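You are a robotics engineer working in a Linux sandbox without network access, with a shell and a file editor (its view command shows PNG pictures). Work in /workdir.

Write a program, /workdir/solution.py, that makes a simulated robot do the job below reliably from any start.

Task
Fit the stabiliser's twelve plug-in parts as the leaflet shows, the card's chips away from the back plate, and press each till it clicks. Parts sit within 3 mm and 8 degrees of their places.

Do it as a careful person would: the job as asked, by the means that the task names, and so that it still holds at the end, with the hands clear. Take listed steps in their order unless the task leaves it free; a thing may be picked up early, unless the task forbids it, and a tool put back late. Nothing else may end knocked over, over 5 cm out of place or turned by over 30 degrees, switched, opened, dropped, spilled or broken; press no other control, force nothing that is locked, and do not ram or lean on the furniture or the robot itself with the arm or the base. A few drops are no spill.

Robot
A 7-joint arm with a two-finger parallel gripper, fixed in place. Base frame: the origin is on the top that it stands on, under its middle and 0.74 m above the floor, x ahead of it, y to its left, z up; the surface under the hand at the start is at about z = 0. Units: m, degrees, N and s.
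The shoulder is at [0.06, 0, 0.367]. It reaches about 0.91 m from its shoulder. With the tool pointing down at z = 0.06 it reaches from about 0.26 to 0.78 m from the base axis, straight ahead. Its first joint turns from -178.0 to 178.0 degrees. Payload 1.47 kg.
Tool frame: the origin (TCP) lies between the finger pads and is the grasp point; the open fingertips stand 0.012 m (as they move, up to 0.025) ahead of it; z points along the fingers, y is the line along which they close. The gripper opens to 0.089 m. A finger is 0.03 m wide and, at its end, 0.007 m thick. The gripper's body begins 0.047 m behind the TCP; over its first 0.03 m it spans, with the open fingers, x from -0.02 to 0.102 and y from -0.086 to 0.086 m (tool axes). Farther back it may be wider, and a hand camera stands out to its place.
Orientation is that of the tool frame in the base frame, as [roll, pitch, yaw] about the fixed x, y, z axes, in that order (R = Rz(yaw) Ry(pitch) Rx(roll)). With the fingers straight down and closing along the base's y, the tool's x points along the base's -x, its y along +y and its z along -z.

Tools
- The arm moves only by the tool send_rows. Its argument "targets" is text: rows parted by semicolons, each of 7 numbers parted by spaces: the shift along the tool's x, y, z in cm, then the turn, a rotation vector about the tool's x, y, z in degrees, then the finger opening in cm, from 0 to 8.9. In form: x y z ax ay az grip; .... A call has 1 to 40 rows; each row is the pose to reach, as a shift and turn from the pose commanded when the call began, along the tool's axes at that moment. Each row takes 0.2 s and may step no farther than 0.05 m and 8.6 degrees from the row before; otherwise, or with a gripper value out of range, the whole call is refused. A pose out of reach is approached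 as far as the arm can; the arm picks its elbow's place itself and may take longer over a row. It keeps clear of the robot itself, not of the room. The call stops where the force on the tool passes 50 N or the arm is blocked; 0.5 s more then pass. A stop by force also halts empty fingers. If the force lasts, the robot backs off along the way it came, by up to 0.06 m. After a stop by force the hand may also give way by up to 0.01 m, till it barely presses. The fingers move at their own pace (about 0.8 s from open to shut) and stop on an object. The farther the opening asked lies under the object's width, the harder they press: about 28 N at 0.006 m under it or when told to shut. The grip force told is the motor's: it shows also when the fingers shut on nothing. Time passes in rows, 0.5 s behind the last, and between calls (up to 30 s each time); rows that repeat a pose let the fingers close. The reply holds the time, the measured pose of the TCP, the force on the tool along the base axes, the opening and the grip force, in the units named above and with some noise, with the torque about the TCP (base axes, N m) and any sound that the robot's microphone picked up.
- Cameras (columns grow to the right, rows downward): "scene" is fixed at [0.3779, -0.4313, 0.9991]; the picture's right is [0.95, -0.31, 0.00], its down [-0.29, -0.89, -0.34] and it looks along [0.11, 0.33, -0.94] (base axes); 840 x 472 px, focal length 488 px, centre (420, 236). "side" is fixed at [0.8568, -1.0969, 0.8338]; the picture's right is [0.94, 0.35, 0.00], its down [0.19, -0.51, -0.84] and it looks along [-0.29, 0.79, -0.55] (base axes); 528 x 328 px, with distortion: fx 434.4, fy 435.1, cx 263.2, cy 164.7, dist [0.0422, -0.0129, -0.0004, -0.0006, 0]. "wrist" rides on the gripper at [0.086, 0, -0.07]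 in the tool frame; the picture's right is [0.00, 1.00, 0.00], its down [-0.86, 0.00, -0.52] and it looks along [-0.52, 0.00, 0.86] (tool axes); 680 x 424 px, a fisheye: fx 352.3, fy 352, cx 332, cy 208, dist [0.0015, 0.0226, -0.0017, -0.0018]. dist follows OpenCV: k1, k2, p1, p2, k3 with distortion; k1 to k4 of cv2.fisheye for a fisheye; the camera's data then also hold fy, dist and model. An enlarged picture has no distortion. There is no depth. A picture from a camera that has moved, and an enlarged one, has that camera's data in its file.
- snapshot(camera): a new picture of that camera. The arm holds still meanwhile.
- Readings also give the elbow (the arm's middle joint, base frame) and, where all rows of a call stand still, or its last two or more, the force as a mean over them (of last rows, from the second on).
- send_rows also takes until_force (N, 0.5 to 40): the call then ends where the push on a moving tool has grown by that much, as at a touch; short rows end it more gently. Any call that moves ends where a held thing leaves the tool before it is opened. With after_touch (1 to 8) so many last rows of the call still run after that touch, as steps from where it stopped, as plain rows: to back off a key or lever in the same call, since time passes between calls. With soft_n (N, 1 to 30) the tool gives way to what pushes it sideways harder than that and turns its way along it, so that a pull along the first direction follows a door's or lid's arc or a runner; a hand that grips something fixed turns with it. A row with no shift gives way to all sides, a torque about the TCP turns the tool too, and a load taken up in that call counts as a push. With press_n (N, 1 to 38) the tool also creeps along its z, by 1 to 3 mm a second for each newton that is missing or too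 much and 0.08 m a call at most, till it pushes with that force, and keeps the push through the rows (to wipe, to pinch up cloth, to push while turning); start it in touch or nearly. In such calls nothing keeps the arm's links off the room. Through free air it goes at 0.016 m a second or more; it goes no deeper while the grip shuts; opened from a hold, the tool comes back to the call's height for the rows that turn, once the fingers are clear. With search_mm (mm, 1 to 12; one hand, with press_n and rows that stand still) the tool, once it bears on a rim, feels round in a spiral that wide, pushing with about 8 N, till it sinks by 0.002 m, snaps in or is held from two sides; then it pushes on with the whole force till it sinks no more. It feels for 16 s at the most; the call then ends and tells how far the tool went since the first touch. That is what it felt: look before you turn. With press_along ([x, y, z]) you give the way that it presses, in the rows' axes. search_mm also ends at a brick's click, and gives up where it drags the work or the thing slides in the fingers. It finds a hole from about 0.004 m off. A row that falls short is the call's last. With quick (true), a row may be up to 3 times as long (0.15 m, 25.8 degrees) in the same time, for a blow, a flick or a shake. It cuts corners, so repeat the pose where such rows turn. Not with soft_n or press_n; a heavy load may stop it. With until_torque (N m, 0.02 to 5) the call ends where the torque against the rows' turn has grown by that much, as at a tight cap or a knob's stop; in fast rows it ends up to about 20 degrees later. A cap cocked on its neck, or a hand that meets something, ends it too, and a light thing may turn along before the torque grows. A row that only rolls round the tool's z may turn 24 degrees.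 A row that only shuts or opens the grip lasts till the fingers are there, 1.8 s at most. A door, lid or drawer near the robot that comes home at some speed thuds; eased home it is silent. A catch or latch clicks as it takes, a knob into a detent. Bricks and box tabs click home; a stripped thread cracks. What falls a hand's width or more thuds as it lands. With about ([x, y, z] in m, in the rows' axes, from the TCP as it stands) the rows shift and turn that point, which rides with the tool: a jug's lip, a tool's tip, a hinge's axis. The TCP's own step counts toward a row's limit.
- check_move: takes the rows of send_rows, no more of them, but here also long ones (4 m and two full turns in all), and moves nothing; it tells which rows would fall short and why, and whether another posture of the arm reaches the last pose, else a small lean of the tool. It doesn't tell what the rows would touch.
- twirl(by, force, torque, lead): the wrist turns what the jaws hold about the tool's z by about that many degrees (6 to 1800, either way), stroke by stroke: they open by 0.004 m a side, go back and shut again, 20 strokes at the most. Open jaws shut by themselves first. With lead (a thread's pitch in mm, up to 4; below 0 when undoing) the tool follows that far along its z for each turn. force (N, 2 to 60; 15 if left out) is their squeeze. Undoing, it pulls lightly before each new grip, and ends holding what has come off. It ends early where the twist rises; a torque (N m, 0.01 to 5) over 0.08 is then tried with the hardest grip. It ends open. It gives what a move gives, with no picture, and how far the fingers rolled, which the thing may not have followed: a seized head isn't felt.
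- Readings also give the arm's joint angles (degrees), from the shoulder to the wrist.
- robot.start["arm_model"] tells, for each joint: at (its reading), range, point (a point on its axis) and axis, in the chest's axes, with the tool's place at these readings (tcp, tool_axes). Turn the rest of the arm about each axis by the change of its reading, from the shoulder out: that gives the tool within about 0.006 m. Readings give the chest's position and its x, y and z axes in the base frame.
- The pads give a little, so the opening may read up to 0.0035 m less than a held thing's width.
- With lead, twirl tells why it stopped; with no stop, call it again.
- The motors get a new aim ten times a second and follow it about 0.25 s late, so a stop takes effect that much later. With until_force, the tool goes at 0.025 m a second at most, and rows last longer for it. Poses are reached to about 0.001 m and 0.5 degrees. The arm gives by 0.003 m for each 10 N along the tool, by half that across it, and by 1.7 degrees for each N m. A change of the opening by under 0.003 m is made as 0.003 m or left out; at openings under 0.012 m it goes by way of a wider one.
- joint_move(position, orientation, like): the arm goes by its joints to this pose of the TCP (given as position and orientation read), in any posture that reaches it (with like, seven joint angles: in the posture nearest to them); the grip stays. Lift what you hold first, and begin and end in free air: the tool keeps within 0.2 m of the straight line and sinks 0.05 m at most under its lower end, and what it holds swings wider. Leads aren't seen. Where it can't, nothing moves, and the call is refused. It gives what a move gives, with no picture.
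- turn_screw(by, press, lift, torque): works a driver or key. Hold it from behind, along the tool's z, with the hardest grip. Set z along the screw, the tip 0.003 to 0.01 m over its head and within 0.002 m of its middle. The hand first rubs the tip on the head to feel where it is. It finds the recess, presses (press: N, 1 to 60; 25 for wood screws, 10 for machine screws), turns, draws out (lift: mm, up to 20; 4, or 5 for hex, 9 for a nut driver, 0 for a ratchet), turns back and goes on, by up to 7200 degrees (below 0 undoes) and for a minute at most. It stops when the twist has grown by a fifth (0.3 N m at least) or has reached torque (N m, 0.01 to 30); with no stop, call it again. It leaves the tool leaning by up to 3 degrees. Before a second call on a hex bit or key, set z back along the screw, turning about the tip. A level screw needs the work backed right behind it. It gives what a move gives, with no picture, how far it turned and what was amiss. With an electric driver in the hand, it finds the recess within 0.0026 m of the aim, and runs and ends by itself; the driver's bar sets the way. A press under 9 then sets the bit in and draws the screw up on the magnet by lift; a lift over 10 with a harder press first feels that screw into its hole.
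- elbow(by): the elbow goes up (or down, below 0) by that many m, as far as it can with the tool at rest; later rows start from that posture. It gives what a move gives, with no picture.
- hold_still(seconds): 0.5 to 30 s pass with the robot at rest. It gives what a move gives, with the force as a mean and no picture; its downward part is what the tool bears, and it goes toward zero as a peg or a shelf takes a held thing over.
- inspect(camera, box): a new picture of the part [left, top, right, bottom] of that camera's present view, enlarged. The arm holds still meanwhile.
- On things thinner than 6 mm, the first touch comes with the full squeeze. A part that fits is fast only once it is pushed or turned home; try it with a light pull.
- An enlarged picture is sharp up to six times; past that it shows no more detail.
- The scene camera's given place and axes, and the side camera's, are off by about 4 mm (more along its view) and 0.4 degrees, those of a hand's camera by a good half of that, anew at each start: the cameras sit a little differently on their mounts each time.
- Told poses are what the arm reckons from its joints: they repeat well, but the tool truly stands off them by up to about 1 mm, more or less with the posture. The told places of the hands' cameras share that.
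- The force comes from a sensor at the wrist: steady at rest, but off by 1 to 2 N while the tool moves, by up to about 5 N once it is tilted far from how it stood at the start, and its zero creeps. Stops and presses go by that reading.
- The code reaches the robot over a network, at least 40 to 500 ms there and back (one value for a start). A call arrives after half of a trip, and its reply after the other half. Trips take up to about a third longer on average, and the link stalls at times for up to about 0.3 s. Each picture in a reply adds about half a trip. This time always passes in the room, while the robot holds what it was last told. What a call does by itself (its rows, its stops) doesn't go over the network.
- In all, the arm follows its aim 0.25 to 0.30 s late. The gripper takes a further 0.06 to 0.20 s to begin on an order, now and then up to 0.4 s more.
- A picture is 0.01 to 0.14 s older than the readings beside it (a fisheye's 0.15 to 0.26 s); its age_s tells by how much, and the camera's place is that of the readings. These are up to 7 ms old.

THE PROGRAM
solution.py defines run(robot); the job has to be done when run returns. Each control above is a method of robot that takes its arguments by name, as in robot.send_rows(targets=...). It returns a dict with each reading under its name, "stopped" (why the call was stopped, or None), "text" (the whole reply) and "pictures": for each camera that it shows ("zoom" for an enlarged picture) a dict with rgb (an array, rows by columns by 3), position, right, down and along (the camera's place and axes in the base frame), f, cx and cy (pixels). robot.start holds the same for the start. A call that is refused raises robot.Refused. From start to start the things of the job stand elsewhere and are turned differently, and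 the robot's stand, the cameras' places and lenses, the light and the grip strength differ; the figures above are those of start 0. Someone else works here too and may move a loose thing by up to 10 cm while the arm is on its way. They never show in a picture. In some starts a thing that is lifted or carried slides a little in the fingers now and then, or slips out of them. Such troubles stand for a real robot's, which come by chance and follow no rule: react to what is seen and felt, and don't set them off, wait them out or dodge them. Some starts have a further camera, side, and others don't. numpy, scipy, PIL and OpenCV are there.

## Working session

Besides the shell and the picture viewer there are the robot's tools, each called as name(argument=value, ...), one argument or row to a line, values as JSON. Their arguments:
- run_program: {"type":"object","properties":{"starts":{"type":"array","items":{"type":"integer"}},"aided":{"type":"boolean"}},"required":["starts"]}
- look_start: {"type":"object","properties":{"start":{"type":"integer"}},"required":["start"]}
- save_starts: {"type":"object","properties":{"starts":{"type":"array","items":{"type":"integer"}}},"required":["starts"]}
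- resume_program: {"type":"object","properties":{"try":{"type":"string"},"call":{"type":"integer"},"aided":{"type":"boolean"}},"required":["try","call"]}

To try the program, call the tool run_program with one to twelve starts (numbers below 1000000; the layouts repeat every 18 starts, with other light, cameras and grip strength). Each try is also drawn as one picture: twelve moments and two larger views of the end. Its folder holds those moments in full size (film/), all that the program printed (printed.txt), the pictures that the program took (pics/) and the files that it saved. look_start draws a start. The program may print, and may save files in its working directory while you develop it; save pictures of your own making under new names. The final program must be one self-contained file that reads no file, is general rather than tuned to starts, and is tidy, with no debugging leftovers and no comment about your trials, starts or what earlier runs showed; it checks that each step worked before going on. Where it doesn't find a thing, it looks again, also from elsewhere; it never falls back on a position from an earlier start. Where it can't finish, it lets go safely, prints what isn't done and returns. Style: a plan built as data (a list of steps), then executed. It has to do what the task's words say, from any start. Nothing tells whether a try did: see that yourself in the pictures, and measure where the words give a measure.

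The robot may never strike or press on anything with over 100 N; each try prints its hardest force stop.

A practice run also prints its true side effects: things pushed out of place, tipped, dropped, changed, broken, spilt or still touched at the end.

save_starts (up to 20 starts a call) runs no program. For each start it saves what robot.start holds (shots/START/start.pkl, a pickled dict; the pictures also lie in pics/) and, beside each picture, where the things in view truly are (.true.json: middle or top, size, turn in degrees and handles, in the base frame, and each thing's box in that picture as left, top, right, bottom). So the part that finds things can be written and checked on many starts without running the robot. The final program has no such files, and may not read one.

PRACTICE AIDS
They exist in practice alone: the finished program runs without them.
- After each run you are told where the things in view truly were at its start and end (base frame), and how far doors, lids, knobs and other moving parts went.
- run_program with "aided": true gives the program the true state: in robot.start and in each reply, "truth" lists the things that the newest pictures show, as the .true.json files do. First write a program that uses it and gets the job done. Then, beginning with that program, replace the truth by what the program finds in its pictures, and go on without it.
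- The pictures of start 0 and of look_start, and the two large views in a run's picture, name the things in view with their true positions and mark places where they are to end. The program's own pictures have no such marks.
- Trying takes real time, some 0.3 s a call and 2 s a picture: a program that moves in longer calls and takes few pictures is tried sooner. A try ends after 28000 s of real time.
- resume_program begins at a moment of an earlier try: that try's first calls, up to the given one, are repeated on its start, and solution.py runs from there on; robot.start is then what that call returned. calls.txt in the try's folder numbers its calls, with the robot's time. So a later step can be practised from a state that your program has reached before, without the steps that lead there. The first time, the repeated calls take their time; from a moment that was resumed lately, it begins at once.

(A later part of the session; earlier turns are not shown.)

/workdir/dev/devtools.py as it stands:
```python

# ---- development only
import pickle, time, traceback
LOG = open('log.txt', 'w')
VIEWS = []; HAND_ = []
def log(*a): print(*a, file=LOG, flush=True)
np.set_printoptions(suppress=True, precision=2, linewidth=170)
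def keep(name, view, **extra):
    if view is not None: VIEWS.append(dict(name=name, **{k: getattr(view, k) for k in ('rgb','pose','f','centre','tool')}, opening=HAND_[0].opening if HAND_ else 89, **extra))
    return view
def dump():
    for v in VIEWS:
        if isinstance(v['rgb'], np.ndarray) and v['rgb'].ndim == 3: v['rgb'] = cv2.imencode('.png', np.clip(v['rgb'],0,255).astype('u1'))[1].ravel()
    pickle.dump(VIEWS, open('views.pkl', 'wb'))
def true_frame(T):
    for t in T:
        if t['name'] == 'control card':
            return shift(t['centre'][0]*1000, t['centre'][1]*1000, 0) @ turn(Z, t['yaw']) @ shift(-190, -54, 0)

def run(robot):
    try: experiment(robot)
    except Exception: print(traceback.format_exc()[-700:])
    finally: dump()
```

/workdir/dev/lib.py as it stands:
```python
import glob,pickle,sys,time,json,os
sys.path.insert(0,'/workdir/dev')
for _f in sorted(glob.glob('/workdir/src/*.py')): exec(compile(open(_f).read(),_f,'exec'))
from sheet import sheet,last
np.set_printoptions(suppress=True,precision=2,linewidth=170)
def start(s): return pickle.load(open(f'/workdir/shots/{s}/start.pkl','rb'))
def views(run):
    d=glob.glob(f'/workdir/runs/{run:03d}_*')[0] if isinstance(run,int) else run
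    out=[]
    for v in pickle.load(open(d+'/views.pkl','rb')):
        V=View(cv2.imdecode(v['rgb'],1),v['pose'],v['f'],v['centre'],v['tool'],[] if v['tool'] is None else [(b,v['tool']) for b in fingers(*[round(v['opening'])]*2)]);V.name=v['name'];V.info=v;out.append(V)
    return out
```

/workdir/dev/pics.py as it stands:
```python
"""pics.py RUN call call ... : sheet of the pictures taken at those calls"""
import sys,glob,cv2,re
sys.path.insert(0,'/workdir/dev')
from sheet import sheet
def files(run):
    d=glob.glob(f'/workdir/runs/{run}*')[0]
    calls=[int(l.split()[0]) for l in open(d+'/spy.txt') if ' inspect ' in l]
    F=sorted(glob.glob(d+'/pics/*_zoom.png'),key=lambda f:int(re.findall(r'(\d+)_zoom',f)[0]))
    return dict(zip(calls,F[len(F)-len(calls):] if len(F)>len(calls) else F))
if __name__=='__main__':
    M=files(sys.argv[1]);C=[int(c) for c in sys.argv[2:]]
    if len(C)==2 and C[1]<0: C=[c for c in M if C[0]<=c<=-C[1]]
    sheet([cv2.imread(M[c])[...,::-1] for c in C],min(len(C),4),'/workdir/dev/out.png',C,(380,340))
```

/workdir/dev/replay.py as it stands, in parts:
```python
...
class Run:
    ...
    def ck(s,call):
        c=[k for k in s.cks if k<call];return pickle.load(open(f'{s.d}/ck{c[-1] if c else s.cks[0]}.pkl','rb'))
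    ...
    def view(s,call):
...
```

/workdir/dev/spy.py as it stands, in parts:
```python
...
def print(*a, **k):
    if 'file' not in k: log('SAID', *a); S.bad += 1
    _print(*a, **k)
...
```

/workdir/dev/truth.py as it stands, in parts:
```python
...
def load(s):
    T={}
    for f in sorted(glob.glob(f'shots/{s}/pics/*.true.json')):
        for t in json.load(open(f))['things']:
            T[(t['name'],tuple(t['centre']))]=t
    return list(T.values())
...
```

```bash
cd /workdir; for d in runs/022*; do echo $d; head -130 $d/log.txt | cut -c1-170; done
```

```text
runs/022_start2
  41  survey; missing []
  41 FUSE COVER real 51
  48  study True ['0.94/1.13/0.71', '0.93/1.13/0.72'] at [-222.1  -89.8   21.4] up [ 0  0 10] truth-est [-0.3  1.1  1.8]
  48  move seat cost 2.5 w 54 16 16 lean -10 -10 tip [ 3.9  0.  10.8]
  51  glance 0.97 [-0.1  0.2 -0.1]
  59  picked 54.4 27N
  63  in hand 0.54 [-0.6  0.9 -0.1] 0.3 used [-0.2 -0.1 -0.2] truth-est [ 0.2 -0.5  0.6]
  64  socket [-0.2  0.1 -0.4  0.  -0.  -0. ]
  69    *  F=[-0.2, 0.6, 0.6] w=54.1/26.5 snap sank [-0.0005, 0.0004, -0.0016]
  69  release; off seat [-0.7  1.2 -0.9] [-0.2  0.6  0.6]
  76  seated True 0.78 [ 0.  -0.7 -1.8 -1.8 -0.2  1. ] truth-est [-0.7  0.8  0.5]
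  76 CONTROL CARD real 103
  82  study True ['0.94/1.21/0.01', '0.85/1.14/-0.01'] at [190.8  53.7  33.9] up [ 0  0 10] truth-est [-0.8  0.7  0.1]
  82  move seat cost 1.0 w 1.8 16 16 lean 2 0 tip [ 0.   0.  26.5]
  86  glance 0.84 [-1.6 -0.   0. ]
  94  picked 2.0 23N
  98  in hand 0.83 [ 0.   1.1 -0.2] 0.3 used [-0.2 -0.2 -0.2] truth-est [ 0.4  0.1 -0.5]
  99  socket [ 0.6 -0.1 -0.3 -0.   0.  -0. ]
 104    *  F=[-0.7, -0.5, 1.3] w=2.0/23.0 snap sank [-0.0012, 0.0013, -0.0075]
 104  release; off seat [-0.4  1.4  0.7] [-0.7 -0.5  1.3]
 108  seated True 0.84 [ 0.5  0.   2.1  1.2  0.5 -0.7] truth-est [ 0.2  0.9 -0.1]
 108 GREEN LINK BLOCK real 142
 115  study True ['0.97/1.10/0.98', '0.90/1.04/0.91'] at [210.1 -20.2  17.1] up [ 0 10  0] truth-est [-0.3  0.5  0.9]
 115  move lying cost 11.0 w 22 16 16 lean -10 -10 tip [ 0.  0. 15.]
 118  glance 0.96 [ 0.5 -0.2 -0.1]
 126  picked 22.4 27N
 130  in hand 0.95 [ 0.5  1.4 -0.1] 2.2 used [-0.2 -0.1 -0.2] truth-est [-0.1  0.3 -0.1]
 132  release; at [ 137.  -217.5  -16.8] [-0.4 -0.1  0. ]
 134 GREEN LINK BLOCK real 170
 140  study True ['0.93/1.06/0.87', '0.90/1.03/0.75'] at [ 120.8 -290.7    6. ] up [  0 -10   0] truth-est [-0.6  0.2  1. ]
 140  move lying cost 16.2 w 23 16 16 lean -1 0 tip [ 0.   3.  11.5]
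 144  glance 0.83 [ 0.5 -0.3 -0.1]
 152  picked 23.1 26N
 155  in hand 0.73 [-0.   0.1  0.5] -3.4 used [ 0.2 -0.2  0.2] truth-est [0.2 0.6 0.6]
 157  release; at [ 135.4 -213.3  -16.6] [-0.2 -0.2  0.4]
 159 GREEN LINK BLOCK real 193
 166  study True ['0.84/0.96/0.77', '0.90/1.04/0.75'] at [ 120.2 -289.7    6.5] up [  0 -10   0] truth-est [0.1 1.2 0.5]
 166  move upright cost 9.6 w 22 16 16 lean -24 65 tip [-0.  -0.9 15.4]
 171  glance 0.94 [-0.3  0.1 -0.2]
 178  picked 22.4 27N
 183  in hand 0.82 [-0.5  0.4 -0.8] 0.2 used [0.  0.1 0. ] truth-est [-0.1 -0.7  0.3]
 185  release; at [ 124.9 -218.8  -23.2] [-0.8  0.   0.3]
 187 GREEN LINK BLOCK real 225
 195  study True ['0.92/1.12/0.46', '0.92/1.11/0.44'] at [ 120.5 -292.1   10.7] up [ 0  0 10] truth-est [-0.3  0.6  1.2]
 195  move seat cost 0.5 w 13 16 16 lean -1 0 tip [ 0.  0. 11.]
 198  glance 0.93 [0.1 0.1 0. ]
 203  picked 13.3 27N
 208  in hand 0.65 [-0.2 -0.4  0.1] 0.2 used [-0.1 -0.2 -0.1] truth-est [-0.6  0.6  0.7]
 209  socket [-0.2 -0.1 -0.3  0.   0.  -0.1]
 214    *  F=[-0.4, -0.8, 12.5] w=12.9/27.0   [0.0001, -0.0001, -0.0001]
 214  release; off seat [ 0.4  0.5 -0.1] [-0.4 -0.8 12.5]
 216  press home
 219    *  F=[-6.4, -6.6, 30.6] w=0.0/20.8 snap  
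 220 SAID green link block: the arm fell short of its aim
 222 GREEN LINK BLOCK real 283
 232  study True ['0.00/-0.10/-0.13', '0.91/0.81/-0.13', '0.91/0.80/-0.14'] at [ -4.6 -71.9  34.5] up [ 0  0 10] truth-est [-0.7  0.7  0.6]
 232  press home
 236    *  F=[-7.9, -6.4, 29.6] w=0.0/20.8   
 237 SAID green link block: the arm fell short of its aim
 239 GREEN LINK BLOCK real 303
 248  study True ['0.00/-0.11/-0.13', '0.91/0.80/-0.13', '0.91/0.80/-0.14'] at [ -4.6 -71.9  34.5] up [ 0  0 10] truth-est [-0.8  0.7  0.6]
 248  press home
 252    *  F=[-7.7, -6.2, 29.3] w=0.0/20.9   
 253 SAID green link block: the arm fell short of its aim
 254 GAVE UP
 256 GREY LINK BLOCK real 322
 263  study True ['0.89/1.01/0.84', '0.90/1.03/0.71'] at [ 165.7 -158.8   17.2] up [ 0 10  0] truth-est [-0.2  1.3  0.8]
 263  move lying cost 10.0 w 23 16 16 lean 1 0 tip [ 0.  -3.  11.5]
 266  glance 0.93 [-0.2 -0.1 -0. ]
 274  picked 22.8 26N
 278  in hand 0.61 [-0.6  0.2  0.2] -1.4 used [-0.  -0.2 -0. ] truth-est [0.2 0.1 0.3]
 280  release; at [  88.4 -213.5  -16.8] [0.1 0.6 0. ]
 282 GREY LINK BLOCK real 348
 289  study True ['0.83/0.96/0.82', '0.91/1.05/0.82'] at [ 120.1 -290.7    6. ] up [ 0 10  0] truth-est [0.1 1.2 1. ]
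 289  move upright cost 10.8 w 17 16 16 lean 65 -25 tip [ -0.  -10.9   9.9]
 289 SAID grey link block: the arm does not reach there
 291 GREY LINK BLOCK real 356
 297  study True ['0.95/1.08/0.93', '0.83/0.96/0.69'] at [ 120.4 -290.6    6.8] up [ 0 10  0] truth-est [-0.2  1.1  0.2]
 297  move upright cost 15.7 w 17 16 16 lean -24 65 tip [-0.  -0.9 15.4]
 303  glance 0.96 [-0.9 -0.  -0.1]
 311  picked 17.3 27N
 316  in hand 0.80 [-0.3  0.  -0.9] 0.7 used [ 0. -0.  0.] truth-est [-0.7 -0.2 -0.9]
 318  release; at [  77.7 -218.2  -21.8] [-0.6  0.2 -0.1]
 320 GREY LINK BLOCK real 389
 328  study True ['0.90/1.07/0.68', '0.92/1.09/0.59'] at [ 119.8 -290.9   11.3] up [ 0  0 10] truth-est [-0.6  0.5  0.7]
 328  move seat cost 0.3 w 13 16 16 lean -1 0 tip [ 0.  0. 10.]
 331  glance 0.87 [ 0.3  0.2 -0. ]
 339  picked 13.3 27N
 343  in hand 0.90 [0.8 1.6 0.5] 0.1 used [0.1 0.  0.1] truth-est [-0.2  0.1  0.5]
 344  socket [ 0.6 -0.3 -0.5  0.   0.   0.1]
 349    *  F=[0.0, 0.6, 0.6] w=12.9/27.4 snap sank [-0.0008, 0.0009, -0.006]
 349  release; off seat [ 0.1  0.8 -0.2] [0.  0.6 0.6]
 353  seated True 0.91 [ 0.5 -0.3 -0.1 -0.   1.3 -0.3] truth-est [-0.3  0.5  0.4]
 353 TRIMMER CAP real 422
 359  study True ['0.93/1.13/0.94', '0.93/1.13/0.95'] at [289.2 -61.7  18.9] up [ 0  0 10] truth-est [-0.5  0.9  0. ]
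 359  move seat cost 1.4 w 19.4 16 16 lean 0 0 tip [0.  0.  2.6]
 362  glance 0.93 [ 0.2 -0.2 -0.1]
 370  picked 20.1 27N
 374  in hand 0.89 [ 1.   0.2 -0.1] 0.2 used [-0.2 -0.2 -0.2] truth-est [-1.   0.1 -0.3]
 375  socket [ 1.  -0.5 -0.3 -0.   0.   0.1]
 380    *  F=[0.0, 1.2, 1.1] w=19.0/27.3 snap sank [-0.0001, -0.0001, -0.0035]
 380  release; off seat [ 1.3  0.2 -2. ] [0.  1.2 1.1]
 384  seated True 0.92 [ 1.  -0.2  0.3 -0.1 -0.6  0.3] truth-est [1.1 0.5 0.9]
 384 HEAT SINK real 456
 390  study True ['0.91/1.53/0.98', '0.82/1.44/0.90'] at [ 194.3 -125.3   15.8] up [ 0 10  0] truth-est [-0.7  0.7  0.2]
 390  move upright cost 9.4 w 27.8 16 16 lean 55 -35 tip [-0.  -8.8 11.7]
 394  glance 0.96 [-0.1  1.  -0.1]
 402  picked 27.9 27N
 406  in hand 0.75 [1.8 1.3 0.4] 0.0 used [ 0.3 -0.1  0.3] truth-est [ 0.8 -0.3  0. ]
 408  release; at [  78.3 -258.3  -23. ] [-0.2  0.2 -0.4]
 410 HEAT SINK real 485
 417  study True ['0.61/1.24/0.20', '0.62/1.24/-0.28'] at [ 121.3 -291.7   13.1] up [ 0  0 10] truth-est [-0.1  1.2 -0.1]
 417  move seat cost 0.3 w 27.8 16 16 lean 0 0 tip [ 0. -0.  3.]
 420  glance 0.63 [ 0.7 -0.  -0.1]
 428  picked 27.9 27N
 432  in hand 0.58 [ 0.8  0.2 -0.1] 0.1 used [-0.1 -0.1 -0.1] truth-est [-0.2  0.9 -0.4]
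 433  socket [ 0.5 -0.  -0.6 -0.  -0.   0.1]
 438    *  F=[1.9, 2.0, -0.1] w=27.9/26.9 snap sank [-0.0003, 0.0002, -0.016]
 438  release; off seat [ 0.5  0.1 -1.7] [ 1.9  2.  -0.1]
 442  seated True 0.61 [ 0.6 -0.2 -0.4 -0.   0.1  0.5] truth-est [ 0.9  0.7 -0.1]
 442 PILOT LAMP real 521
 449  study True ['0.96/1.12/0.81', '0.98/1.13/0.75'] at [228.  -64.2  19. ] up [ 0 10  0] truth-est [-0.3  1.5 -0. ]
 449  move upright cost 8.4 w 16 16 16 lean 65 -25 tip [-10.5   0.    9.3]
 454  glance 0.97 [ 0.6  0.2 -0.1]
 462  picked 16.0 27N
 466  in hand 0.88 [1.6 1.1 0.3] -0.7 used [ 0.2 -0.2  0.2] truth-est [-0.1 -0.2  0.1]
 468  release; at [ 128.4 -253.1  -23. ] [ 0.2  0.6 -0.3]
 470 PILOT LAMP real 547
 476  study True ['0.92/1.12/0.62', '0.80/0.98/0.48'] at [ 121.  -290.9   12.5] up [ 0  0 10] truth-est [0.3 0.5 0.4]
 476  move seat cost 1.2 w 16 16 16 lean 0 0 tip [ 0.   0.  11.3]
runs/022_start5
  45  survey; missing []
  45 FUSE COVER real 62
  53  study True ['0.94/1.13/0.91', '0.93/1.12/0.88'] at [-215.1 -123.    21.5] up [ 0  0 10] truth-est [-1.3  0.6  1.9]
  53  move seat cost 1.8 w 54 16 16 lean -11 -10 tip [ 0.  -0.3  9.5]
  56  glance 0.59 [0.6 0.2 0.1]
  63  picked 54.3 24N
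  67  in hand 0.64 [ 1.5  0.8 -0.1] -0.2 used [-0.1 -0.3 -0.1] truth-est [-0.2  0.3  0.5]
  68  socket [-0.7 -0.5 -0.4 -0.  -0.  -0. ]
  73    *  F=[-0.6, 5.0, 7.4] w=54.3/23.9   [0.0011, 0.0001, -0.0006]
  73  release; off seat [-0.2  0.3 -0.3] [-0.6  5.   7.4]
  75  press home
  78    *  F=[-9.0, -5.5, 29.0] w=0.0/18.7 snap  
  79 SAID fuse cover: the arm fell short of its aim
  81 FUSE COVER real 134
  94  study False ['0.81/0.70/0.01', '0.79/0.68/0.01', '0.72/0.61/0.01', '0.71/0.61/-0.06'] at [-71.6 -60.4  34.3] up [ 0  0 10] truth-est [-2.2  0.9  0.8]
 104  survey; missing []
 120  study False ['0.25/-0.01/0.29', '0.52/0.21/0.33', '0.47/0.23/0.33', '0.31/0.06/0.33'] at [-184.4  195.5   44.2] up [ 7 -2  7] truth-est [ 108.8 -255.8   -8.8]
 121 GAVE UP
 123 CONTROL CARD real 199
 130  study True ['0.80/1.09/0.43', '0.72/0.99/0.34'] at [189.5  55.6  33.9] up [ 0  0 10] truth-est [-2.1  0.8 -0.2]
 130  move seat cost 1.0 w 1.8 16 16 lean 2 0 tip [ 0.   0.  26.5]
 133  glance 0.85 [-1.1  0.   0. ]
 140 SAID control card: the fingers did not close on it
 142 CONTROL CARD real 223
 148  study True ['0.85/1.12/0.33', '0.76/1.02/0.30'] at [189.9  55.7  33.8] up [ 0  1 10] truth-est [-2.6  0.7 -0.2]
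 148  move seat cost 1.0 w 1.8 16 16 lean 3 0 tip [ 0.   0.  26.5]
 151  glance 0.77 [-0.4 -0.3  0. ]
 159  picked 2.0 21N
 163  in hand 0.73 [ 0.3  0.7 -0.6] 1.6 used [-1.4 -0.8 -1.3] truth-est [-1.6 -0.4 -3.9]
 164  socket [-0.1  0.6 -0.3 -0.   0.  -0. ]
 169    *  F=[-1.3, 0.1, 0.6] w=2.0/20.9 snap sank [0.0004, 0.0028, -0.0044]
 169  release; off seat [0.4 1.6 4.1] [-1.3  0.1  0.6]
 173  seated True 0.86 [ 0.3  0.6  1.5 -2.4  0.5 -0.1] truth-est [-1.   2.8  0.8]
 173 GREEN LINK BLOCK real 268
 180  study True ['0.97/1.09/0.98', '0.91/1.04/0.96'] at [208.8 105.9  18. ] up [ 0 10  0] truth-est [-1.9  1.6 -0.4]
 180  move lying cost 10.6 w 23 16 16 lean 11 10 tip [-0.2 -1.  11.5]
 184  glance 0.96 [ 0.2  0.4 -0.1]
 189  picked 23.1 25N
 193  in hand 0.80 [-1.2  1.1 -0.8] 0.9 used [-0.4 -0.1 -0.4] truth-est [ 0.6  0.3 -0. ]
 195  release; at [  15.2 -173.   -15.8] [-0.2 -0.4  0. ]
 197 GREEN LINK BLOCK real 301
 207  study True ['0.77/0.91/0.83', '0.67/0.81/0.75', '0.72/0.86/0.75'] at [   1.6 -250.9    6.9] up [ 0 10  0] truth-est [-2.1  1.  -0. ]
 207  move upright cost 9.8 w 22 16 16 lean -26 65 tip [ 0.   0.9 15.4]
 211  glance 0.79 [-1.1 -1.5  0.1]
 219  picked 22.4 24N
 224  in hand 0.65 [-0.1  1.1 -0.7] -0.5 used [ 0.  -0.3  0. ] truth-est [0.1 0.7 0.1]
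 226  release; at [   4.7 -178.5  -22.9] [-1.3  0.8 -1. ]
 228 GREEN LINK BLOCK real 346
 235  study True ['0.94/1.14/0.50', '0.95/1.14/0.49'] at [   1.6 -250.2   11.7] up [ 0  0 10] truth-est [-1.1  1.2  0.2]
 235  move seat cost 0.5 w 13 16 16 lean 1 0 tip [ 0.  0. 11.]
 238  glance 0.92 [ 0.4  0.  -0.1]
 246  picked 13.3 25N
 250  in hand 0.82 [ 1.5  1.1 -0.2] 0.2 used [-0.2 -0.2 -0.2] truth-est [-1.9  0.8 -0.6]
 251  socket [ 0.4 -0.3 -0.4  0.  -0.  -0. ]
 256    *  F=[0.4, 0.6, 0.3] w=12.7/24.9 snap sank [-0.0009, 0.0005, -0.0061]
 256  release; off seat [-0.   0.3  0.4] [0.4 0.6 0.3]
 263  seated True 0.91 [-0.  -0.   0.1  0.3  0.2 -0.1] truth-est [-1.9  0.8  0.4]
 263 GREY LINK BLOCK real 394
 269  study True ['0.90/1.02/0.84', '0.87/1.00/0.74'] at [  18.3 -119.8   17.6] up [ 0 10  0] truth-est [-1.7  0.9  0.3]
 269  move lying cost 11.7 w 23 16 16 lean -4 -5 tip [12.2  1.9 11.5]
 272  glance 0.88 [-0.   0.  -0.1]
 280  picked 23.1 25N
 284  in hand 0.89 [ 1.9 -0.8  0.2] -3.6 used [-0.  -0.4 -0. ] truth-est [-0.8 -0.1 -0.2]
 286  release; at [ -30.9 -173.8  -16.5] [ 0.  -0.9  0.7]
 288 GREY LINK BLOCK real 426
 295  study True ['0.96/1.08/0.98', '0.98/1.10/0.83'] at [   0.9 -251.8    6.2] up [  0 -10   0] truth-est [-1.5  0.9  0.7]
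 295  move upright cost 11.0 w 17 16 16 lean 65 -25 tip [ -0.  -10.9   9.9]
 295 SAID grey link block: the arm does not reach there
 297 GREY LINK BLOCK real 436
 304  study True ['0.80/0.92/0.90', '0.87/0.99/0.69'] at [   1.1 -252.3    6.4] up [  0 -10   0] truth-est [-1.7  1.4  0.5]
 304  move upright cost 15.9 w 17 16 16 lean -24 65 tip [-0.  -0.9 15.4]
 310  glance 0.97 [-0.5 -0.6  0. ]
 318  picked 17.2 25N
 323  in hand 0.78 [-0.1  1.3 -1. ] 1.2 used [ 0.  -0.1  0. ] truth-est [0.2 0.5 0.7]
 325  release; at [ -42.1 -178.4  -23.4] [-1.1  1.1 -0.9]
 327 GREY LINK BLOCK real 474
 335  study True ['0.94/1.12/0.76', '0.97/1.14/0.58'] at [   1.9 -251.4   11.5] up [ 0  0 10] truth-est [-1.4  1.4  0.4]
 335  move seat cost 0.3 w 13 16 16 lean -1 0 tip [ 0.  0. 10.]
 338  glance 0.95 [ 0.2  0.2 -0.1]
 346  picked 13.3 25N
 350  in hand 0.84 [ 1.   1.  -0.1] 0.8 used [-0.2 -0.2 -0.2] truth-est [-1.4  1.  -0.3]
 351  socket [ 0.2 -0.1 -0.5  0.   0.   0. ]
 353    *  F=[0.2, -0.6, 0.8] w=13.3/25.1 snap sank [-0.0003, 0.0006, -0.0057]
 353  release; off seat [-0.3  0.4  0.3] [ 0.2 -0.6  0.8]
 357  seated True 0.91 [ 0.4 -0.2 -0.   0.   1.1 -0.4] truth-est [-1.7  1.1  0.3]
 357 TRIMMER CAP real 510
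 364  study True ['0.91/1.10/0.94', '0.96/1.17/0.95'] at [235.8  23.3  19. ] up [ 0  0 10] truth-est [-2.2  1.4 -0.5]
 364  move seat cost 2.7 w 19.4 16 16 lean 5 5 tip [ 0.2 -0.   3.6]
 368  glance 0.94 [-0.4  0.5 -0.1]
 376  picked 19.6 25N
 380  in hand 0.77 [ 1.   0.6 -0.2] 0.9 used [-0.3 -0.4 -0.3] truth-est [-0.2  0.7  0.3]
 381  socket [ 0.6  0.2 -0.4  0.   0.   0. ]
 383    *  F=[0.7, 0.3, 0.1] w=19.6/24.7 snap sank [-0.0008, 0.0005, -0.011]
 383  release; off seat [ 0.1  1.4 -1. ] [0.7 0.3 0.1]
 387  seated True 0.91 [ 0.8  0.3  0.2  0.5 -0.3  0.1] truth-est [-1.4  1.6  0.7]
 387 HEAT SINK real 547
 393  study True ['0.94/1.50/1.00', '0.87/1.50/0.97'] at [ 127.6 -124.7   16.3] up [ 0 10  0] truth-est [-2.   1.6 -0.6]
 393  move lying cost 9.5 w 27.8 16 16 lean -1 0 tip [-0. -2. 13.]
 396  glance 0.85 [ 0.1 -0.2 -0.1]
 404  picked 27.9 25N
 408  in hand 0.67 [ 0.7  0.9 -0.1] 1.6 used [-0.5 -0.3 -0.4] truth-est [-1.2  0.8 -0.8]
 410  release; at [ -29.3 -222.   -17.8] [-0.1 -0.4 -0.1]
 412 HEAT SINK real 574
 418  study True ['0.96/1.50/0.97', '0.83/1.43/0.87'] at [   0.2 -250.5    4.8] up [ 0 10  0] truth-est [-1.7  1.5  0.1]
 418  move upright cost 11.6 w 27.8 16 16 lean 65 -25 tip [ 0.  11.3  8.8]
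 418 SAID heat sink: the arm does not reach there
 420 HEAT SINK real 582
 426  study True ['0.96/1.54/0.99', '0.84/1.45/0.78'] at [   0.6 -251.3    4.2] up [ 1 10  0] truth-est [-2.1  2.3  0.7]
 426  move lying cost 16.5 w 26 16 16 lean 3 0 tip [ 0.  1. 13.]
 431  glance 0.97 [0.2 1.2 0.1]
 439  picked 26.0 25N
 442  in hand 0.85 [ 1.6 -0.5  0.1] -1.7 used [-0.1 -0.5 -0.1] truth-est [-1.2 -0.5  0.8]
 444  release; at [ -29.9 -212.7  -18.3] [-0.1 -0.6 -0.2]
 446 HEAT SINK real 616
 453  study True ['0.97/1.58/0.99', '0.92/1.54/0.85'] at [   1.3 -251.2    4.4] up [  0 -10   0] truth-est [-1.9  1.3  0.5]
 453  move upright cost 11.5 w 27.8 16 16 lean 69 -20 tip [ 0.  11.6  9.8]
 453 SAID heat sink: the arm does not reach there
 455 HEAT SINK real 625
 461  study True ['0.88/1.47/0.86', '0.83/1.45/0.85'] at [   1.4 -251.2    4.8] up [  0 -10   0] truth-est [-2.   1.2  0.2]
 461  move lying cost 16.1 w 26 16 16 lean -1 0 tip [-0. -2. 13.]
 464  glance 0.96 [ 0.5 -0.2 -0. ]
 472  picked 26.0 25N
 475  in hand 0.81 [ 0.2 -1.7 -0.6] 0.5 used [-0.5 -0.5 -0.5] truth-est [-0.6  0.9 -0.3]
 477  release; at [ -29.8 -221.3  -17.9] [-0.5 -0.7  0. ]
 479 HEAT SINK real 654
 486  study True ['0.96/1.57/0.99', '0.89/1.52/0.90'] at [   0.6 -249.5    5. ] up [ 0 10  0] truth-est [-2.2  1.6 -0. ]
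 486  move upright cost 11.3 w 27.8 16 16 lean 54 -35 tip [-0.  -8.8 11.7]
 486 SAID heat sink: the arm does not reach there
 487 GAVE UP
 489 PILOT LAMP real 663
```

```bash
cd /workdir; sed -n '134,141p;152,163p' runs/022_start5/spy.txt | cut -c1-150; cat > dev/t16.py <<'EOF'
from replay import *
R=Run('022_start5');c=R.ck(100)
for k in (67,163,193,250,284,350):
    v=R.view(k);print(k,v.tool[:3,3],re.findall(r'p=\[(.*?)\]',R.lines[k-1]),re.findall(r'p=\[(.*?)\]',R.lines[k-2]))
print(json.load(open(R.M[67][:-3]+'json')))
EOF
timeout 100 python3 -u dev/t16.py
```

```text
135 send_rows 7 {'until_force': 5} t=297.1 p=[681.3 327.1  64.8] F=[0.3, -0.5, -0.4] w=17.9/0.0   
136 send_rows 2 {} t=298.5 p=[680.4 327.1  64.7] F=[0.3, -0.6, -0.3] w=17.9/0.2   
137 send_rows 2 {} t=299.9 p=[680.4 327.2  64.7] F=[0.3, -0.5, -0.5] w=17.9/0.0   
138 send_rows 2 {} t=301.4 p=[680.9 326.7  64.3] F=[0.2, -0.7, -0.2] w=17.9/0.1   
139 send_rows 4 {'until_force': 3} t=303.3 p=[680.6 328.1  62.6] F=[0.2, -0.6, -0.2] w=17.9/0.0   
140 send_rows 2 {} t=305.1 p=[680.8 326.3  62.4] F=[0.2, -3.3, -0.1] w=5.6/23.4   
141 send_rows 2 {} t=307.1 p=[680.6 327.9  62.9] F=[0.2, -0.5, -0.2] w=12.0/0.0   
142 send_rows 5 {} t=309.1 p=[680.2 326.1 109.5] F=[0.3, -0.1, -0.4] w=12.0/0.0   
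153 send_rows 8 {'until_force': 5} t=332.1 p=[682.2 326.8  65.2] F=[0.1, -0.5, -0.3] w=17.5/0.1   
154 send_rows 2 {} t=333.5 p=[682.2 325.9  64.1] F=[0.2, -0.5, -0.4] w=17.5/0.0   
155 send_rows 2 {} t=334.9 p=[681.9 327.2  65.3] F=[0.0, -0.4, -0.1] w=17.5/0.1   
156 send_rows 2 {} t=336.4 p=[682.  325.7  64.2] F=[0.3, -0.5, -0.2] w=17.5/0.1   
157 send_rows 4 {'until_force': 3} t=338.2 p=[681.7 326.1  62.9] F=[0.0, -0.6, -0.4] w=17.5/0.1   
158 send_rows 2 {} t=339.9 p=[682.8 326.4  65. ] F=[0.7, -0.2, 2.1] w=2.0/21.1   
159 send_rows 5 {} t=341.9 p=[681.5 324.4  86.9] F=[0.1, -0.8, -0.8] w=2.0/20.9   
160 send_rows 1 {} t=343.1 p=[681.2 325.2  93.7] F=[0.0, -0.5, -0.5] w=2.0/21.7   
161 send_rows 9 {} t=345.9 p=[563.4 280.6  95.2] F=[0.0, -0.4, -0.6] w=2.0/21.1   
162 hold_still  {'seconds': 0.5} t=347.3 p=[563.5 280.7  95.3] F=[0.1, -0.5, -0.5] w=2.0/21.6   
163 inspect {'camera': 'wrist', 'box': [209, 131, 479, 395]}
164 inspect {'camera': 'wrist', 'box': [204, 65, 470, 312]}
67 [425.56 209.93  84.26] ['423.9 211.4  84.7'] ['424.  211.2  84.7']
163 [565.16 279.18  94.61] ['563.5 280.7  95.3'] ['563.4 280.6  95.2']
193 [492.44  17.5   50.47] ['491.1  17.3  50.5'] ['491.   17.3  50.5']
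250 [489.51 197.6   77.77] ['487.6 199.1  78. '] ['487.5 199.1  77.8']
284 [487.07  28.93  48.08] ['486.4  30.7  48.5'] ['486.3  30.7  48.5']
350 [534.77 197.42  77.84] ['533.3 198.8  78.2'] ['533.3 198.8  78.2']
{'position': [0.5209, 0.2102, 0.1392], 'right': [-0.0072, -1.0, 0.0012], 'down': [-0.7579, 0.0062, 0.6523], 'along': [-0.6523, 0.0038, -0.7579], 'f': 643.6, 'cx': 328.2, 'cy': 160.6, 'age_s': 0.247}
```

```bash
cd /workdir; ls; ls src dev; wc -l src/*.py; cat dev/build.sh dev/mk.sh; cat dev/spy.py
```

```text
dev
pics
runs
shots
solution.py
src
start0
view
dev:
ba0.pkl
ba0.py
ba1.py
base.py
build.sh
c1.py
c2.py
cmp.py
col.py
data.pkl
data.py
devtools.py
e2.py
e3.py
e4.py
f1.py
f2.py
f3.py
f4.py
f5.py
kin0.py
lib.py
mk.sh
mont.py
o2.py
o3.py
o4.py
ortho.py
out.png
parts.pkl
pics.py
pm.py
replay.py
sheet.py
spy.py
t1.py
t10.py
t11.py
t12.py
t13.py
t14.py
t15.py
t16.py
t17.py
t2.py
t3.py
t4.py
t5.py
t6.py
t7.py
t8.py
t9.py
tab.py
truth.py

src:
10_geometry.py
20_arm.py
30_camera.py
31_colours.py
32_solids.py
35_models.py
40_edges.py
45_search.py
50_room.py
55_finding.py
60_hand.py
65_bench.py
70_eyes.py
80_grasps.py
90_job.py
99_run.py
   71 src/10_geometry.py
   80 src/20_arm.py
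   55 src/30_camera.py
   42 src/31_colours.py
  115 src/32_solids.py
  167 src/35_models.py
  158 src/40_edges.py
   81 src/45_search.py
   70 src/50_room.py
  182 src/55_finding.py
  158 src/60_hand.py
   51 src/65_bench.py
  258 src/70_eyes.py
  167 src/80_grasps.py
  148 src/90_job.py
   27 src/99_run.py
 1830 total
#!/bin/bash
cd /workdir
if [ -n "$1" ]; then cat $(ls src/*.py | grep -v 99_) dev/devtools.py "$@" > solution.py; else cat src/*.py > solution.py; fi
python3 -c "import ast;ast.parse(open('solution.py').read())"
#!/bin/bash
# mk.sh [run_dir call [steps]] : spied build, optionally resuming from a checkpoint
cd /workdir
cat src/*.py dev/spy.py > solution.py
if [ -n "$1" ]; then echo "RESUME='/workdir/runs/$1/ck$2.pkl'; STEPS=${3:-99}" >> solution.py; ls runs/$1/ck$2.pkl; else echo "RESUME=None; STEPS=99" >> solution.py; fi
[ -n "$EXTRA" ] && cat $EXTRA >> solution.py
python3 -c "import ast;ast.parse(open('solution.py').read())"

# ---- development only: logging and checkpoints around the real program
import pickle, time, traceback, os
LIMIT = 3
LOG = open('log.txt', 'w'); CALLS = open('spy.txt', 'w')
np.set_printoptions(suppress=True, precision=1, linewidth=200)
class S: n = 0; t = 0; truth = None; F = None; views = []; last = None; sightings = []; bad = 0
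def log(*a): print(f'{S.n:4d}', *a, file=LOG, flush=True)
class Spy:
    def __init__(self, robot): self._r = robot; self.start = robot.start; self.Refused = robot.Refused
    def __getattr__(self, name):
        def call(**k):
            S.n += 1
            if S.bad > LIMIT or time.time() - S.t > 1200: raise RuntimeError('dev limit')
            try: r = getattr(self._r, name)(**k)
            except self.Refused as e: log('REFUSED', name, e); raise
            if 'truth' in r: S.truth = r['truth']
            S.last = r
            if 'position' not in r: print(S.n, name, k, file=CALLS, flush=True); return r
            o = {a: b for a, b in k.items() if a not in ('targets', 'press_along', 'position', 'orientation', 'like')}
            line = f"{name} {k['targets'].count(';')+1 if 'targets' in k else ''} {o} t={r.get('time_s')} p={np.array(r['position'])*1000} F={r['wrist_force']} w={r['width']*1000:.1f}/{r['grip_force']} {r.get('heard','')} {str(r['stopped'] or '').split('; the comm')[0]} {r.get('the tool went since the first touch','')}"
            print(S.n, line, file=CALLS, flush=True)
            if 'heard' in r or 'press_n' in k or (r['stopped'] and 'until_force' not in k): log('   *', line[line.index(' F='):].replace('stopped in row 8: it sank and bears again, or is held from two sides', 'sank'))
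            return r
        return call
def spy(cls, name, after=None, before=None):
    f = getattr(cls, name)
    def g(self, *a, **k):
        b = before(self, *a, **k) if before else None
        r = f(self, *a, **k)
        if after: after(self, r, b, *a, **k)
        return r
    setattr(cls, name, g)
def true_place(part, near):
    if not S.truth: return ''
    c = [np.array(t['centre']) * 1000 for t in S.truth if t['name'] == part.name or 'cartr' in t['name'] and part.name.endswith('fuse')]
    return 'truth-est %s' % (min(c, key=lambda p: np.linalg.norm(p - near)) - near) if c else ''
def local(p): return apply(inv(S.F.bench.chassis), p)
_refine = refine
def refine(*a, **k):
    S.sighting = _refine(*a, **k); S.sightings.append(S.sighting); return S.sighting
_identify = identify
def identify(part, views, near, bench):
    s = _identify(part, views, near, bench)
    if views[0].tool is not None: S.ident = getattr(S, 'ident', []) + ['%.2f/%.2f/%.2f' % (s.outline, s.merit, s.cover)]
    return s
def checkpoint(F, part):
    h = F.hand
    pickle.dump(dict(n=S.n, err=h.camera_error, gains=h.gains, told=h.told_mount, arm=h.arm.__dict__, aim=h.aim, grip=h.grip, chassis=F.bench.chassis,
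                     lenses={k: {a: (b if a != 'rgb' else np.zeros(b.shape[:2] + (0,))) for a, b in v.items()} for k, v in h.lenses.items()},
                     parts=[(p.pose, p.fitted) for p in F.bench.parts]), open(f'ck{S.n}.pkl', 'wb'))
def _study(self, r, b, part):
    S.bad += not r
    log(' study', r, S.ident, 'at', local(part.place), 'up', (part.pose[2, :3] * 10).round().astype(int), true_place(part, part.place)); S.ident = []
S.ident = []
spy(Eyes, 'locate', before=lambda self, part: (checkpoint(S.F, part), log(part.name.upper(), 'real %d' % (time.time() - S.t)), setattr(S, 'ident', [])))
spy(Eyes, 'study', _study)
spy(Eyes, 'survey', lambda self, r, b: log(' survey; missing', [p.name for p in self.bench.parts if p.pose is None]))
spy(Eyes, 'sweep', lambda self, r, b: log(' sweep; missing', [p.name for p in self.bench.parts if p.pose is None]))
def _lean(T): return round(np.degrees(np.arccos(np.clip(-T[2, 2], -1, 1))) * np.sign(T[2, 0] + 1e-3))
spy(Planner, 'next_move', lambda self, m, b, p: log(' move', m.kind, 'cost %.1f' % m.cost, 'w', m.width, round(m.take_opening - m.width), round(m.leave_opening - m.width),
    'lean', _lean(p.pose @ m.spin @ m.grasp), _lean(m.target @ m.grasp), 'tip', apply(m.grasp, [0, 0, tip(m.width)])))
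spy(Eyes, 'glance', lambda self, r, b, p: log(' glance %.2f' % S.sighting.outline, p.place - b), lambda self, p: p.place)
spy(Fitter, 'pick', lambda self, r, b, p, m: log(' picked %.1f %.0fN' % (self.hand.opening, self.hand.squeeze)))
def _in_hand(self, r, b, p, held):
    m = p.body.middle; L = S.sightings[b:]; best = max(L, key=lambda s: s.outline)
    log(' in hand', *['%.2f %s %s' % (s.outline, apply(inv(self.hand.pose) @ s.pose, m) - apply(held, m), untwist(inv(self.hand.pose) @ s.pose @ inv(held))[4].round(1)) for s in ([L[0], best] if len(L) > 1 else L)],
        'used', apply(r, m) - apply(held, m), true_place(p, apply(self.hand.pose @ r, m)))
spy(Eyes, 'in_hand', _in_hand, lambda *a: len(S.sightings))
spy(Eyes, 'socket', lambda self, r, b, p, held: log(' socket', untwist(inv(self.bench.chassis) @ r)))
spy(Eyes, 'seated', lambda self, r, b, p: log(' seated', r, '%.2f' % S.sighting.outline, untwist(inv(p.pose) @ S.sighting.pose), true_place(p, p.place)))
spy(Fitter, 'release', before=lambda self, p, o: log(' release; off seat' if np.linalg.norm(local((self.hand.pose @ self.held)[:3, 3]) - p.seat[:3, 3]) < 30 else ' release; at',
    local((self.hand.pose @ self.held)[:3, 3]) - p.seat[:3, 3], self.hand.force))
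spy(Fitter, 'confirm', lambda *a: setattr(S, 'bad', 0))
spy(Fitter, 'press_home', before=lambda self, p: log(' press home'))
_print = print
def print(*a, **k):
    if 'file' not in k: log('SAID', *a); S.bad += 1
    _print(*a, **k)
_init = Fitter.__init__
def init(self, robot, parts):
    if RESUME:
        c = pickle.load(open(RESUME, 'rb')); robot.start = dict(robot.start, pictures=c['lenses']); S.n = c['n']
    _init(self, robot, parts); S.F = self
    if RESUME:
        h = self.hand; h.camera_error, h.gains, h.told_mount, h.aim, h.grip = c['err'], c['gains'], c['told'], c['aim'], c['grip']; h.arm.__dict__.update(c['arm'])
        for p, (T, f) in zip(parts, c['parts']): p.pose, p.fitted = T, f
        self.bench.set_chassis(c['chassis'])
Fitter.__init__ = init
ONLY = None
def lenient(action):
    def f():
        try: action()
        except RuntimeError as e:
            if time.time() - S.t > 1200: raise
            log('GAVE UP'); S.bad = 0; S.F.let_go(action.args[0])
    return f
_plan = make_plan
def make_plan(fitter, parts):
    plan = _plan(fitter, parts)
    if ONLY: plan = plan[:2] + [plan[2 + i] for i in ONLY] + plan[14:]
    if RESUME: plan = [s for s in plan[2:] if not any(p.fitted and p.name in s[0] for p in parts)]
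    if ONLY: plan = [(n, lenient(a)) for n, a in plan]
    return plan[:STEPS]
_run = run
def run(robot):
    S.t = time.time(); import signal; signal.alarm(1300)
    try: _run(Spy(robot))
    except Exception as e: log(traceback.format_exc() if 'dev limit' not in str(e) else e); _print(traceback.format_exc()[-200:])
    log('END real %d' % (time.time() - S.t))
```

```bash
cd /workdir; cat src/00* 2>/dev/null; cat src/10_geometry.py src/20_arm.py src/30_camera.py
```

```text
"""Fit the stabiliser's twelve plug-in parts in the order of its leaflet.

Lengths are millimetres, angles degrees, poses 4x4 matrices.
"""
import contextlib
import functools
import itertools
from dataclasses import dataclass, replace

import cv2
import numpy as np
from scipy.ndimage import gaussian_filter1d
from scipy.spatial import ConvexHull
from scipy.spatial.transform import Rotation

# --------------------------------------------------------------------------- geometry

X, Y, Z = np.eye(3)


def pose(rotation=np.eye(3), position=(0, 0, 0)):
    T = np.eye(4)
    T[:3, :3], T[:3, 3] = rotation, position
    return T


def shift(x=0.0, y=0.0, z=0.0):
    return pose(position=(x, y, z))


def turn(axis, angle):
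    return pose(Rotation.from_rotvec(np.multiply(axis, angle), degrees=True).as_matrix())


def inv(T):
    return np.linalg.inv(T)


def apply(T, points):
    return np.asarray(points, float) @ T[:3, :3].T + T[:3, 3]


def unit(v):
    return v / np.maximum(np.linalg.norm(v, axis=-1, keepdims=True), 1e-12)


def twist(v):
    """Pose from a shift (v[:3]) and a rotation vector (v[3:])."""
    return pose(Rotation.from_rotvec(v[3:], degrees=True).as_matrix(), v[:3])


def untwist(T):
    return np.r_[T[:3, 3], Rotation.from_matrix(T[:3, :3]).as_rotvec(degrees=True)]


def apart(A, B):
    """Distance and angle between two poses."""
    v = untwist(inv(A) @ B)
    return np.linalg.norm(v[:3]), np.linalg.norm(v[3:])


def heading(v):
    return np.degrees(np.arctan2(v[..., 1], v[..., 0]))


def wrap(angle, period=360):
    return (angle + period / 2) % period - period / 2



DOWN = turn(X, 180)     # the tool pointing straight down

# --------------------------------------------------------------------------- the arm


class Arm:
    """Kinematics, built from the robot's own description of its joints."""

    def __init__(self, start):
        model = start["arm_model"]
        chest = pose(np.array(start["chest axes"]).T, np.array(start["chest position"]) * 1000)
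        self.points = apply(chest, np.array(model["point"]) * 1000)
        self.axes = unit(np.array(model["axis"]) @ chest[:3, :3].T)
        axes = Rotation.from_matrix(np.array(model["tool_axes"]).T).as_matrix()
        self.tool = chest @ pose(axes, np.array(model["tcp"]) * 1000)
        self.at = np.array(model["at"])
        self.low, self.high = np.array(model["range"]).T
        self.shoulder = self.points[1]

    def forward(self, q):
        """Tool poses, joint points and joint axes for rows of joint angles."""
        q = np.atleast_2d(q)
        R, p = np.tile(np.eye(3), (len(q), 1, 1)), np.zeros((len(q), 3))
        points, axes = [], []
        for j, angle in enumerate(np.radians(q - self.at).T):
            points.append(R @ self.points[j] + p)
            axes.append(R @ self.axes[j])
            K = np.cross(np.eye(3), self.axes[j])
            s, c = np.sin(angle)[:, None, None], np.cos(angle)[:, None, None]
            R = R @ (np.eye(3) + s * K + (1 - c) * (K @ K))
            p = points[-1] - R @ self.points[j]
        T = np.tile(np.eye(4), (len(q), 1, 1))
        T[:, :3, :3], T[:, :3, 3] = R, p
        return T @ self.tool, np.stack(points, 1), np.stack(axes, 1)

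    def follow(self, targets, q, rounds=25, tidy=0.0):
        """Joint angles near q that reach the targets, and whether they do."""
        q = np.array(np.broadcast_to(q, (len(targets), 7)), float)
        for left in range(rounds, -1, -1):
            T, points, axes = self.forward(q)
            spin = Rotation.from_matrix(targets[:, :3, :3] @ T[:, :3, :3].transpose(0, 2, 1))
            error = np.hstack([(targets - T)[:, :3, 3] / 300, spin.as_rotvec()])
            if not left:
                break
            J = np.dstack([np.cross(axes, T[:, None, :3, 3] - points) / 300, axes])
            P = J @ np.linalg.inv(J.transpose(0, 2, 1) @ J + 1e-3 * np.eye(6))
            wish = np.radians(np.clip(q, self.low + 30, self.high - 30) - q) * 2
            wish[:, 2] -= np.radians(q[:, 2])
            wish *= tidy if left > 5 else 0
            error = error - (wish[:, None] @ J)[:, 0]
            step = np.degrees((P @ error[..., None])[..., 0] + wish)
            step /= np.maximum(1, np.abs(step).max(1, keepdims=True) / 25)
            q = np.clip(q + step, self.low + 6, self.high - 6)
            q[:, 3] = np.maximum(q[:, 3], 34)
        return q, np.abs(error).max(1) < 1e-3

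    def solve(self, targets):
        """An elbow-up posture for each target, and how awkward it is (inf: out of reach)."""
        wrist = targets[:, :3, 3] - 250 * targets[:, :3, 2] - self.shoulder
        q = np.tile([0.0, 20, 0, 100, 0, 60, 0], (len(targets), 1))
        q[:, 0] = heading(wrist)
        seeded = self.forward(q)[0]
        relative = seeded[:, :3, :3].transpose(0, 2, 1) @ targets[:, :3, :3]
        roll = relative[:, 1, 0] - relative[:, 0, 1], relative[:, 0, 0] + relative[:, 1, 1]
        q[:, 6] = np.clip(np.degrees(np.arctan2(*roll)), -160, 160)
        q, reached = self.follow(targets, q, tidy=0.4)
        near_limit = np.maximum(0, 25 - np.minimum(q - self.low, self.high - q)).sum(1)
        strain = near_limit / 10 + np.abs(q[:, 2]) / 30 + np.maximum(0, 50 - q[:, 3]) / 10
        strain += np.maximum(0, 20 - np.abs(q[:, 5])) / 10 + np.maximum(0, np.abs(q[:, 4]) - 70) / 40
        return q, np.where(reached & (np.abs(q[:, 2]) < 50), strain, np.inf)

    def balls(self, q):
        """Centres of balls (radius ARM_RADIUS) that fill the arm from the elbow to the wrist."""
        points = self.forward(q)[1]
        elbow, wrist, flange = points[:, 3], points[:, 4], points[:, 6]
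        forearm = [elbow + (wrist - elbow) * t for t in np.linspace(0, 1, 6)]
        return np.stack(forearm + [(wrist + flange) / 2], 1)


ARM_RADIUS = 70


# --------------------------------------------------------------------------- pictures


def camera_pose(picture):
    axes = np.array([picture["right"], picture["down"], picture["along"]]).T
    return pose(Rotation.from_matrix(axes).as_matrix(), np.array(picture["position"]) * 1000)


@dataclass
class View:
    """A picture without distortion, and the pose of the camera that took it."""
    rgb: np.ndarray
    pose: np.ndarray
    f: float
    centre: np.ndarray
    tool: np.ndarray = None     # for the wrist camera: where the tool stood
    robot: tuple = ()           # the robot's own pieces that may show, as (body, pose) pairs

    @property
    def eye(self):
        return self.pose[:3, 3]

    def project(self, points):
        p = (points - self.eye) @ self.pose[:3, :3]
        return self.centre + self.f * p[..., :2] / np.maximum(p[..., 2:], 1e-6)

    def rays(self, pixels):
        p = (np.asarray(pixels, float) - self.centre) / self.f
        return unit(np.concatenate([p, np.ones_like(p[..., :1])], -1) @ self.pose[:3, :3].T)

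    def on_level(self, pixels, height):
        rays = self.rays(pixels)
        return self.eye + rays * (height - self.eye[2]) / np.minimum(rays[..., 2:], -1e-6)

    def scale(self, point):
        """Pixels to a millimetre at that point."""
        return self.f / ((point - self.eye) @ self.pose[:3, 2])

    def shows(self, pixels, margin=0):
        size = np.array(self.rgb.shape[1::-1])
        return ((pixels >= margin) & (pixels <= size - 1 - margin)).all(-1)


def raw_pixels(lens, camera, points):
    """Where a camera's unenlarged picture shows the points."""
    p = apply(inv(camera), points)
    radius = np.maximum(np.hypot(p[..., 0], p[..., 1]), 1e-9)
    angle = np.arctan2(radius, p[..., 2])
    if lens.get("model") == "fisheye":
        reach = angle * (1 + sum(k * angle ** (2 * i + 2) for i, k in enumerate(lens["dist"])))
    else:
        reach = np.tan(np.minimum(angle, 1.5))
    return np.array([lens["cx"], lens["cy"]]) + lens["f"] * p[..., :2] * (reach / radius)[..., None]
```

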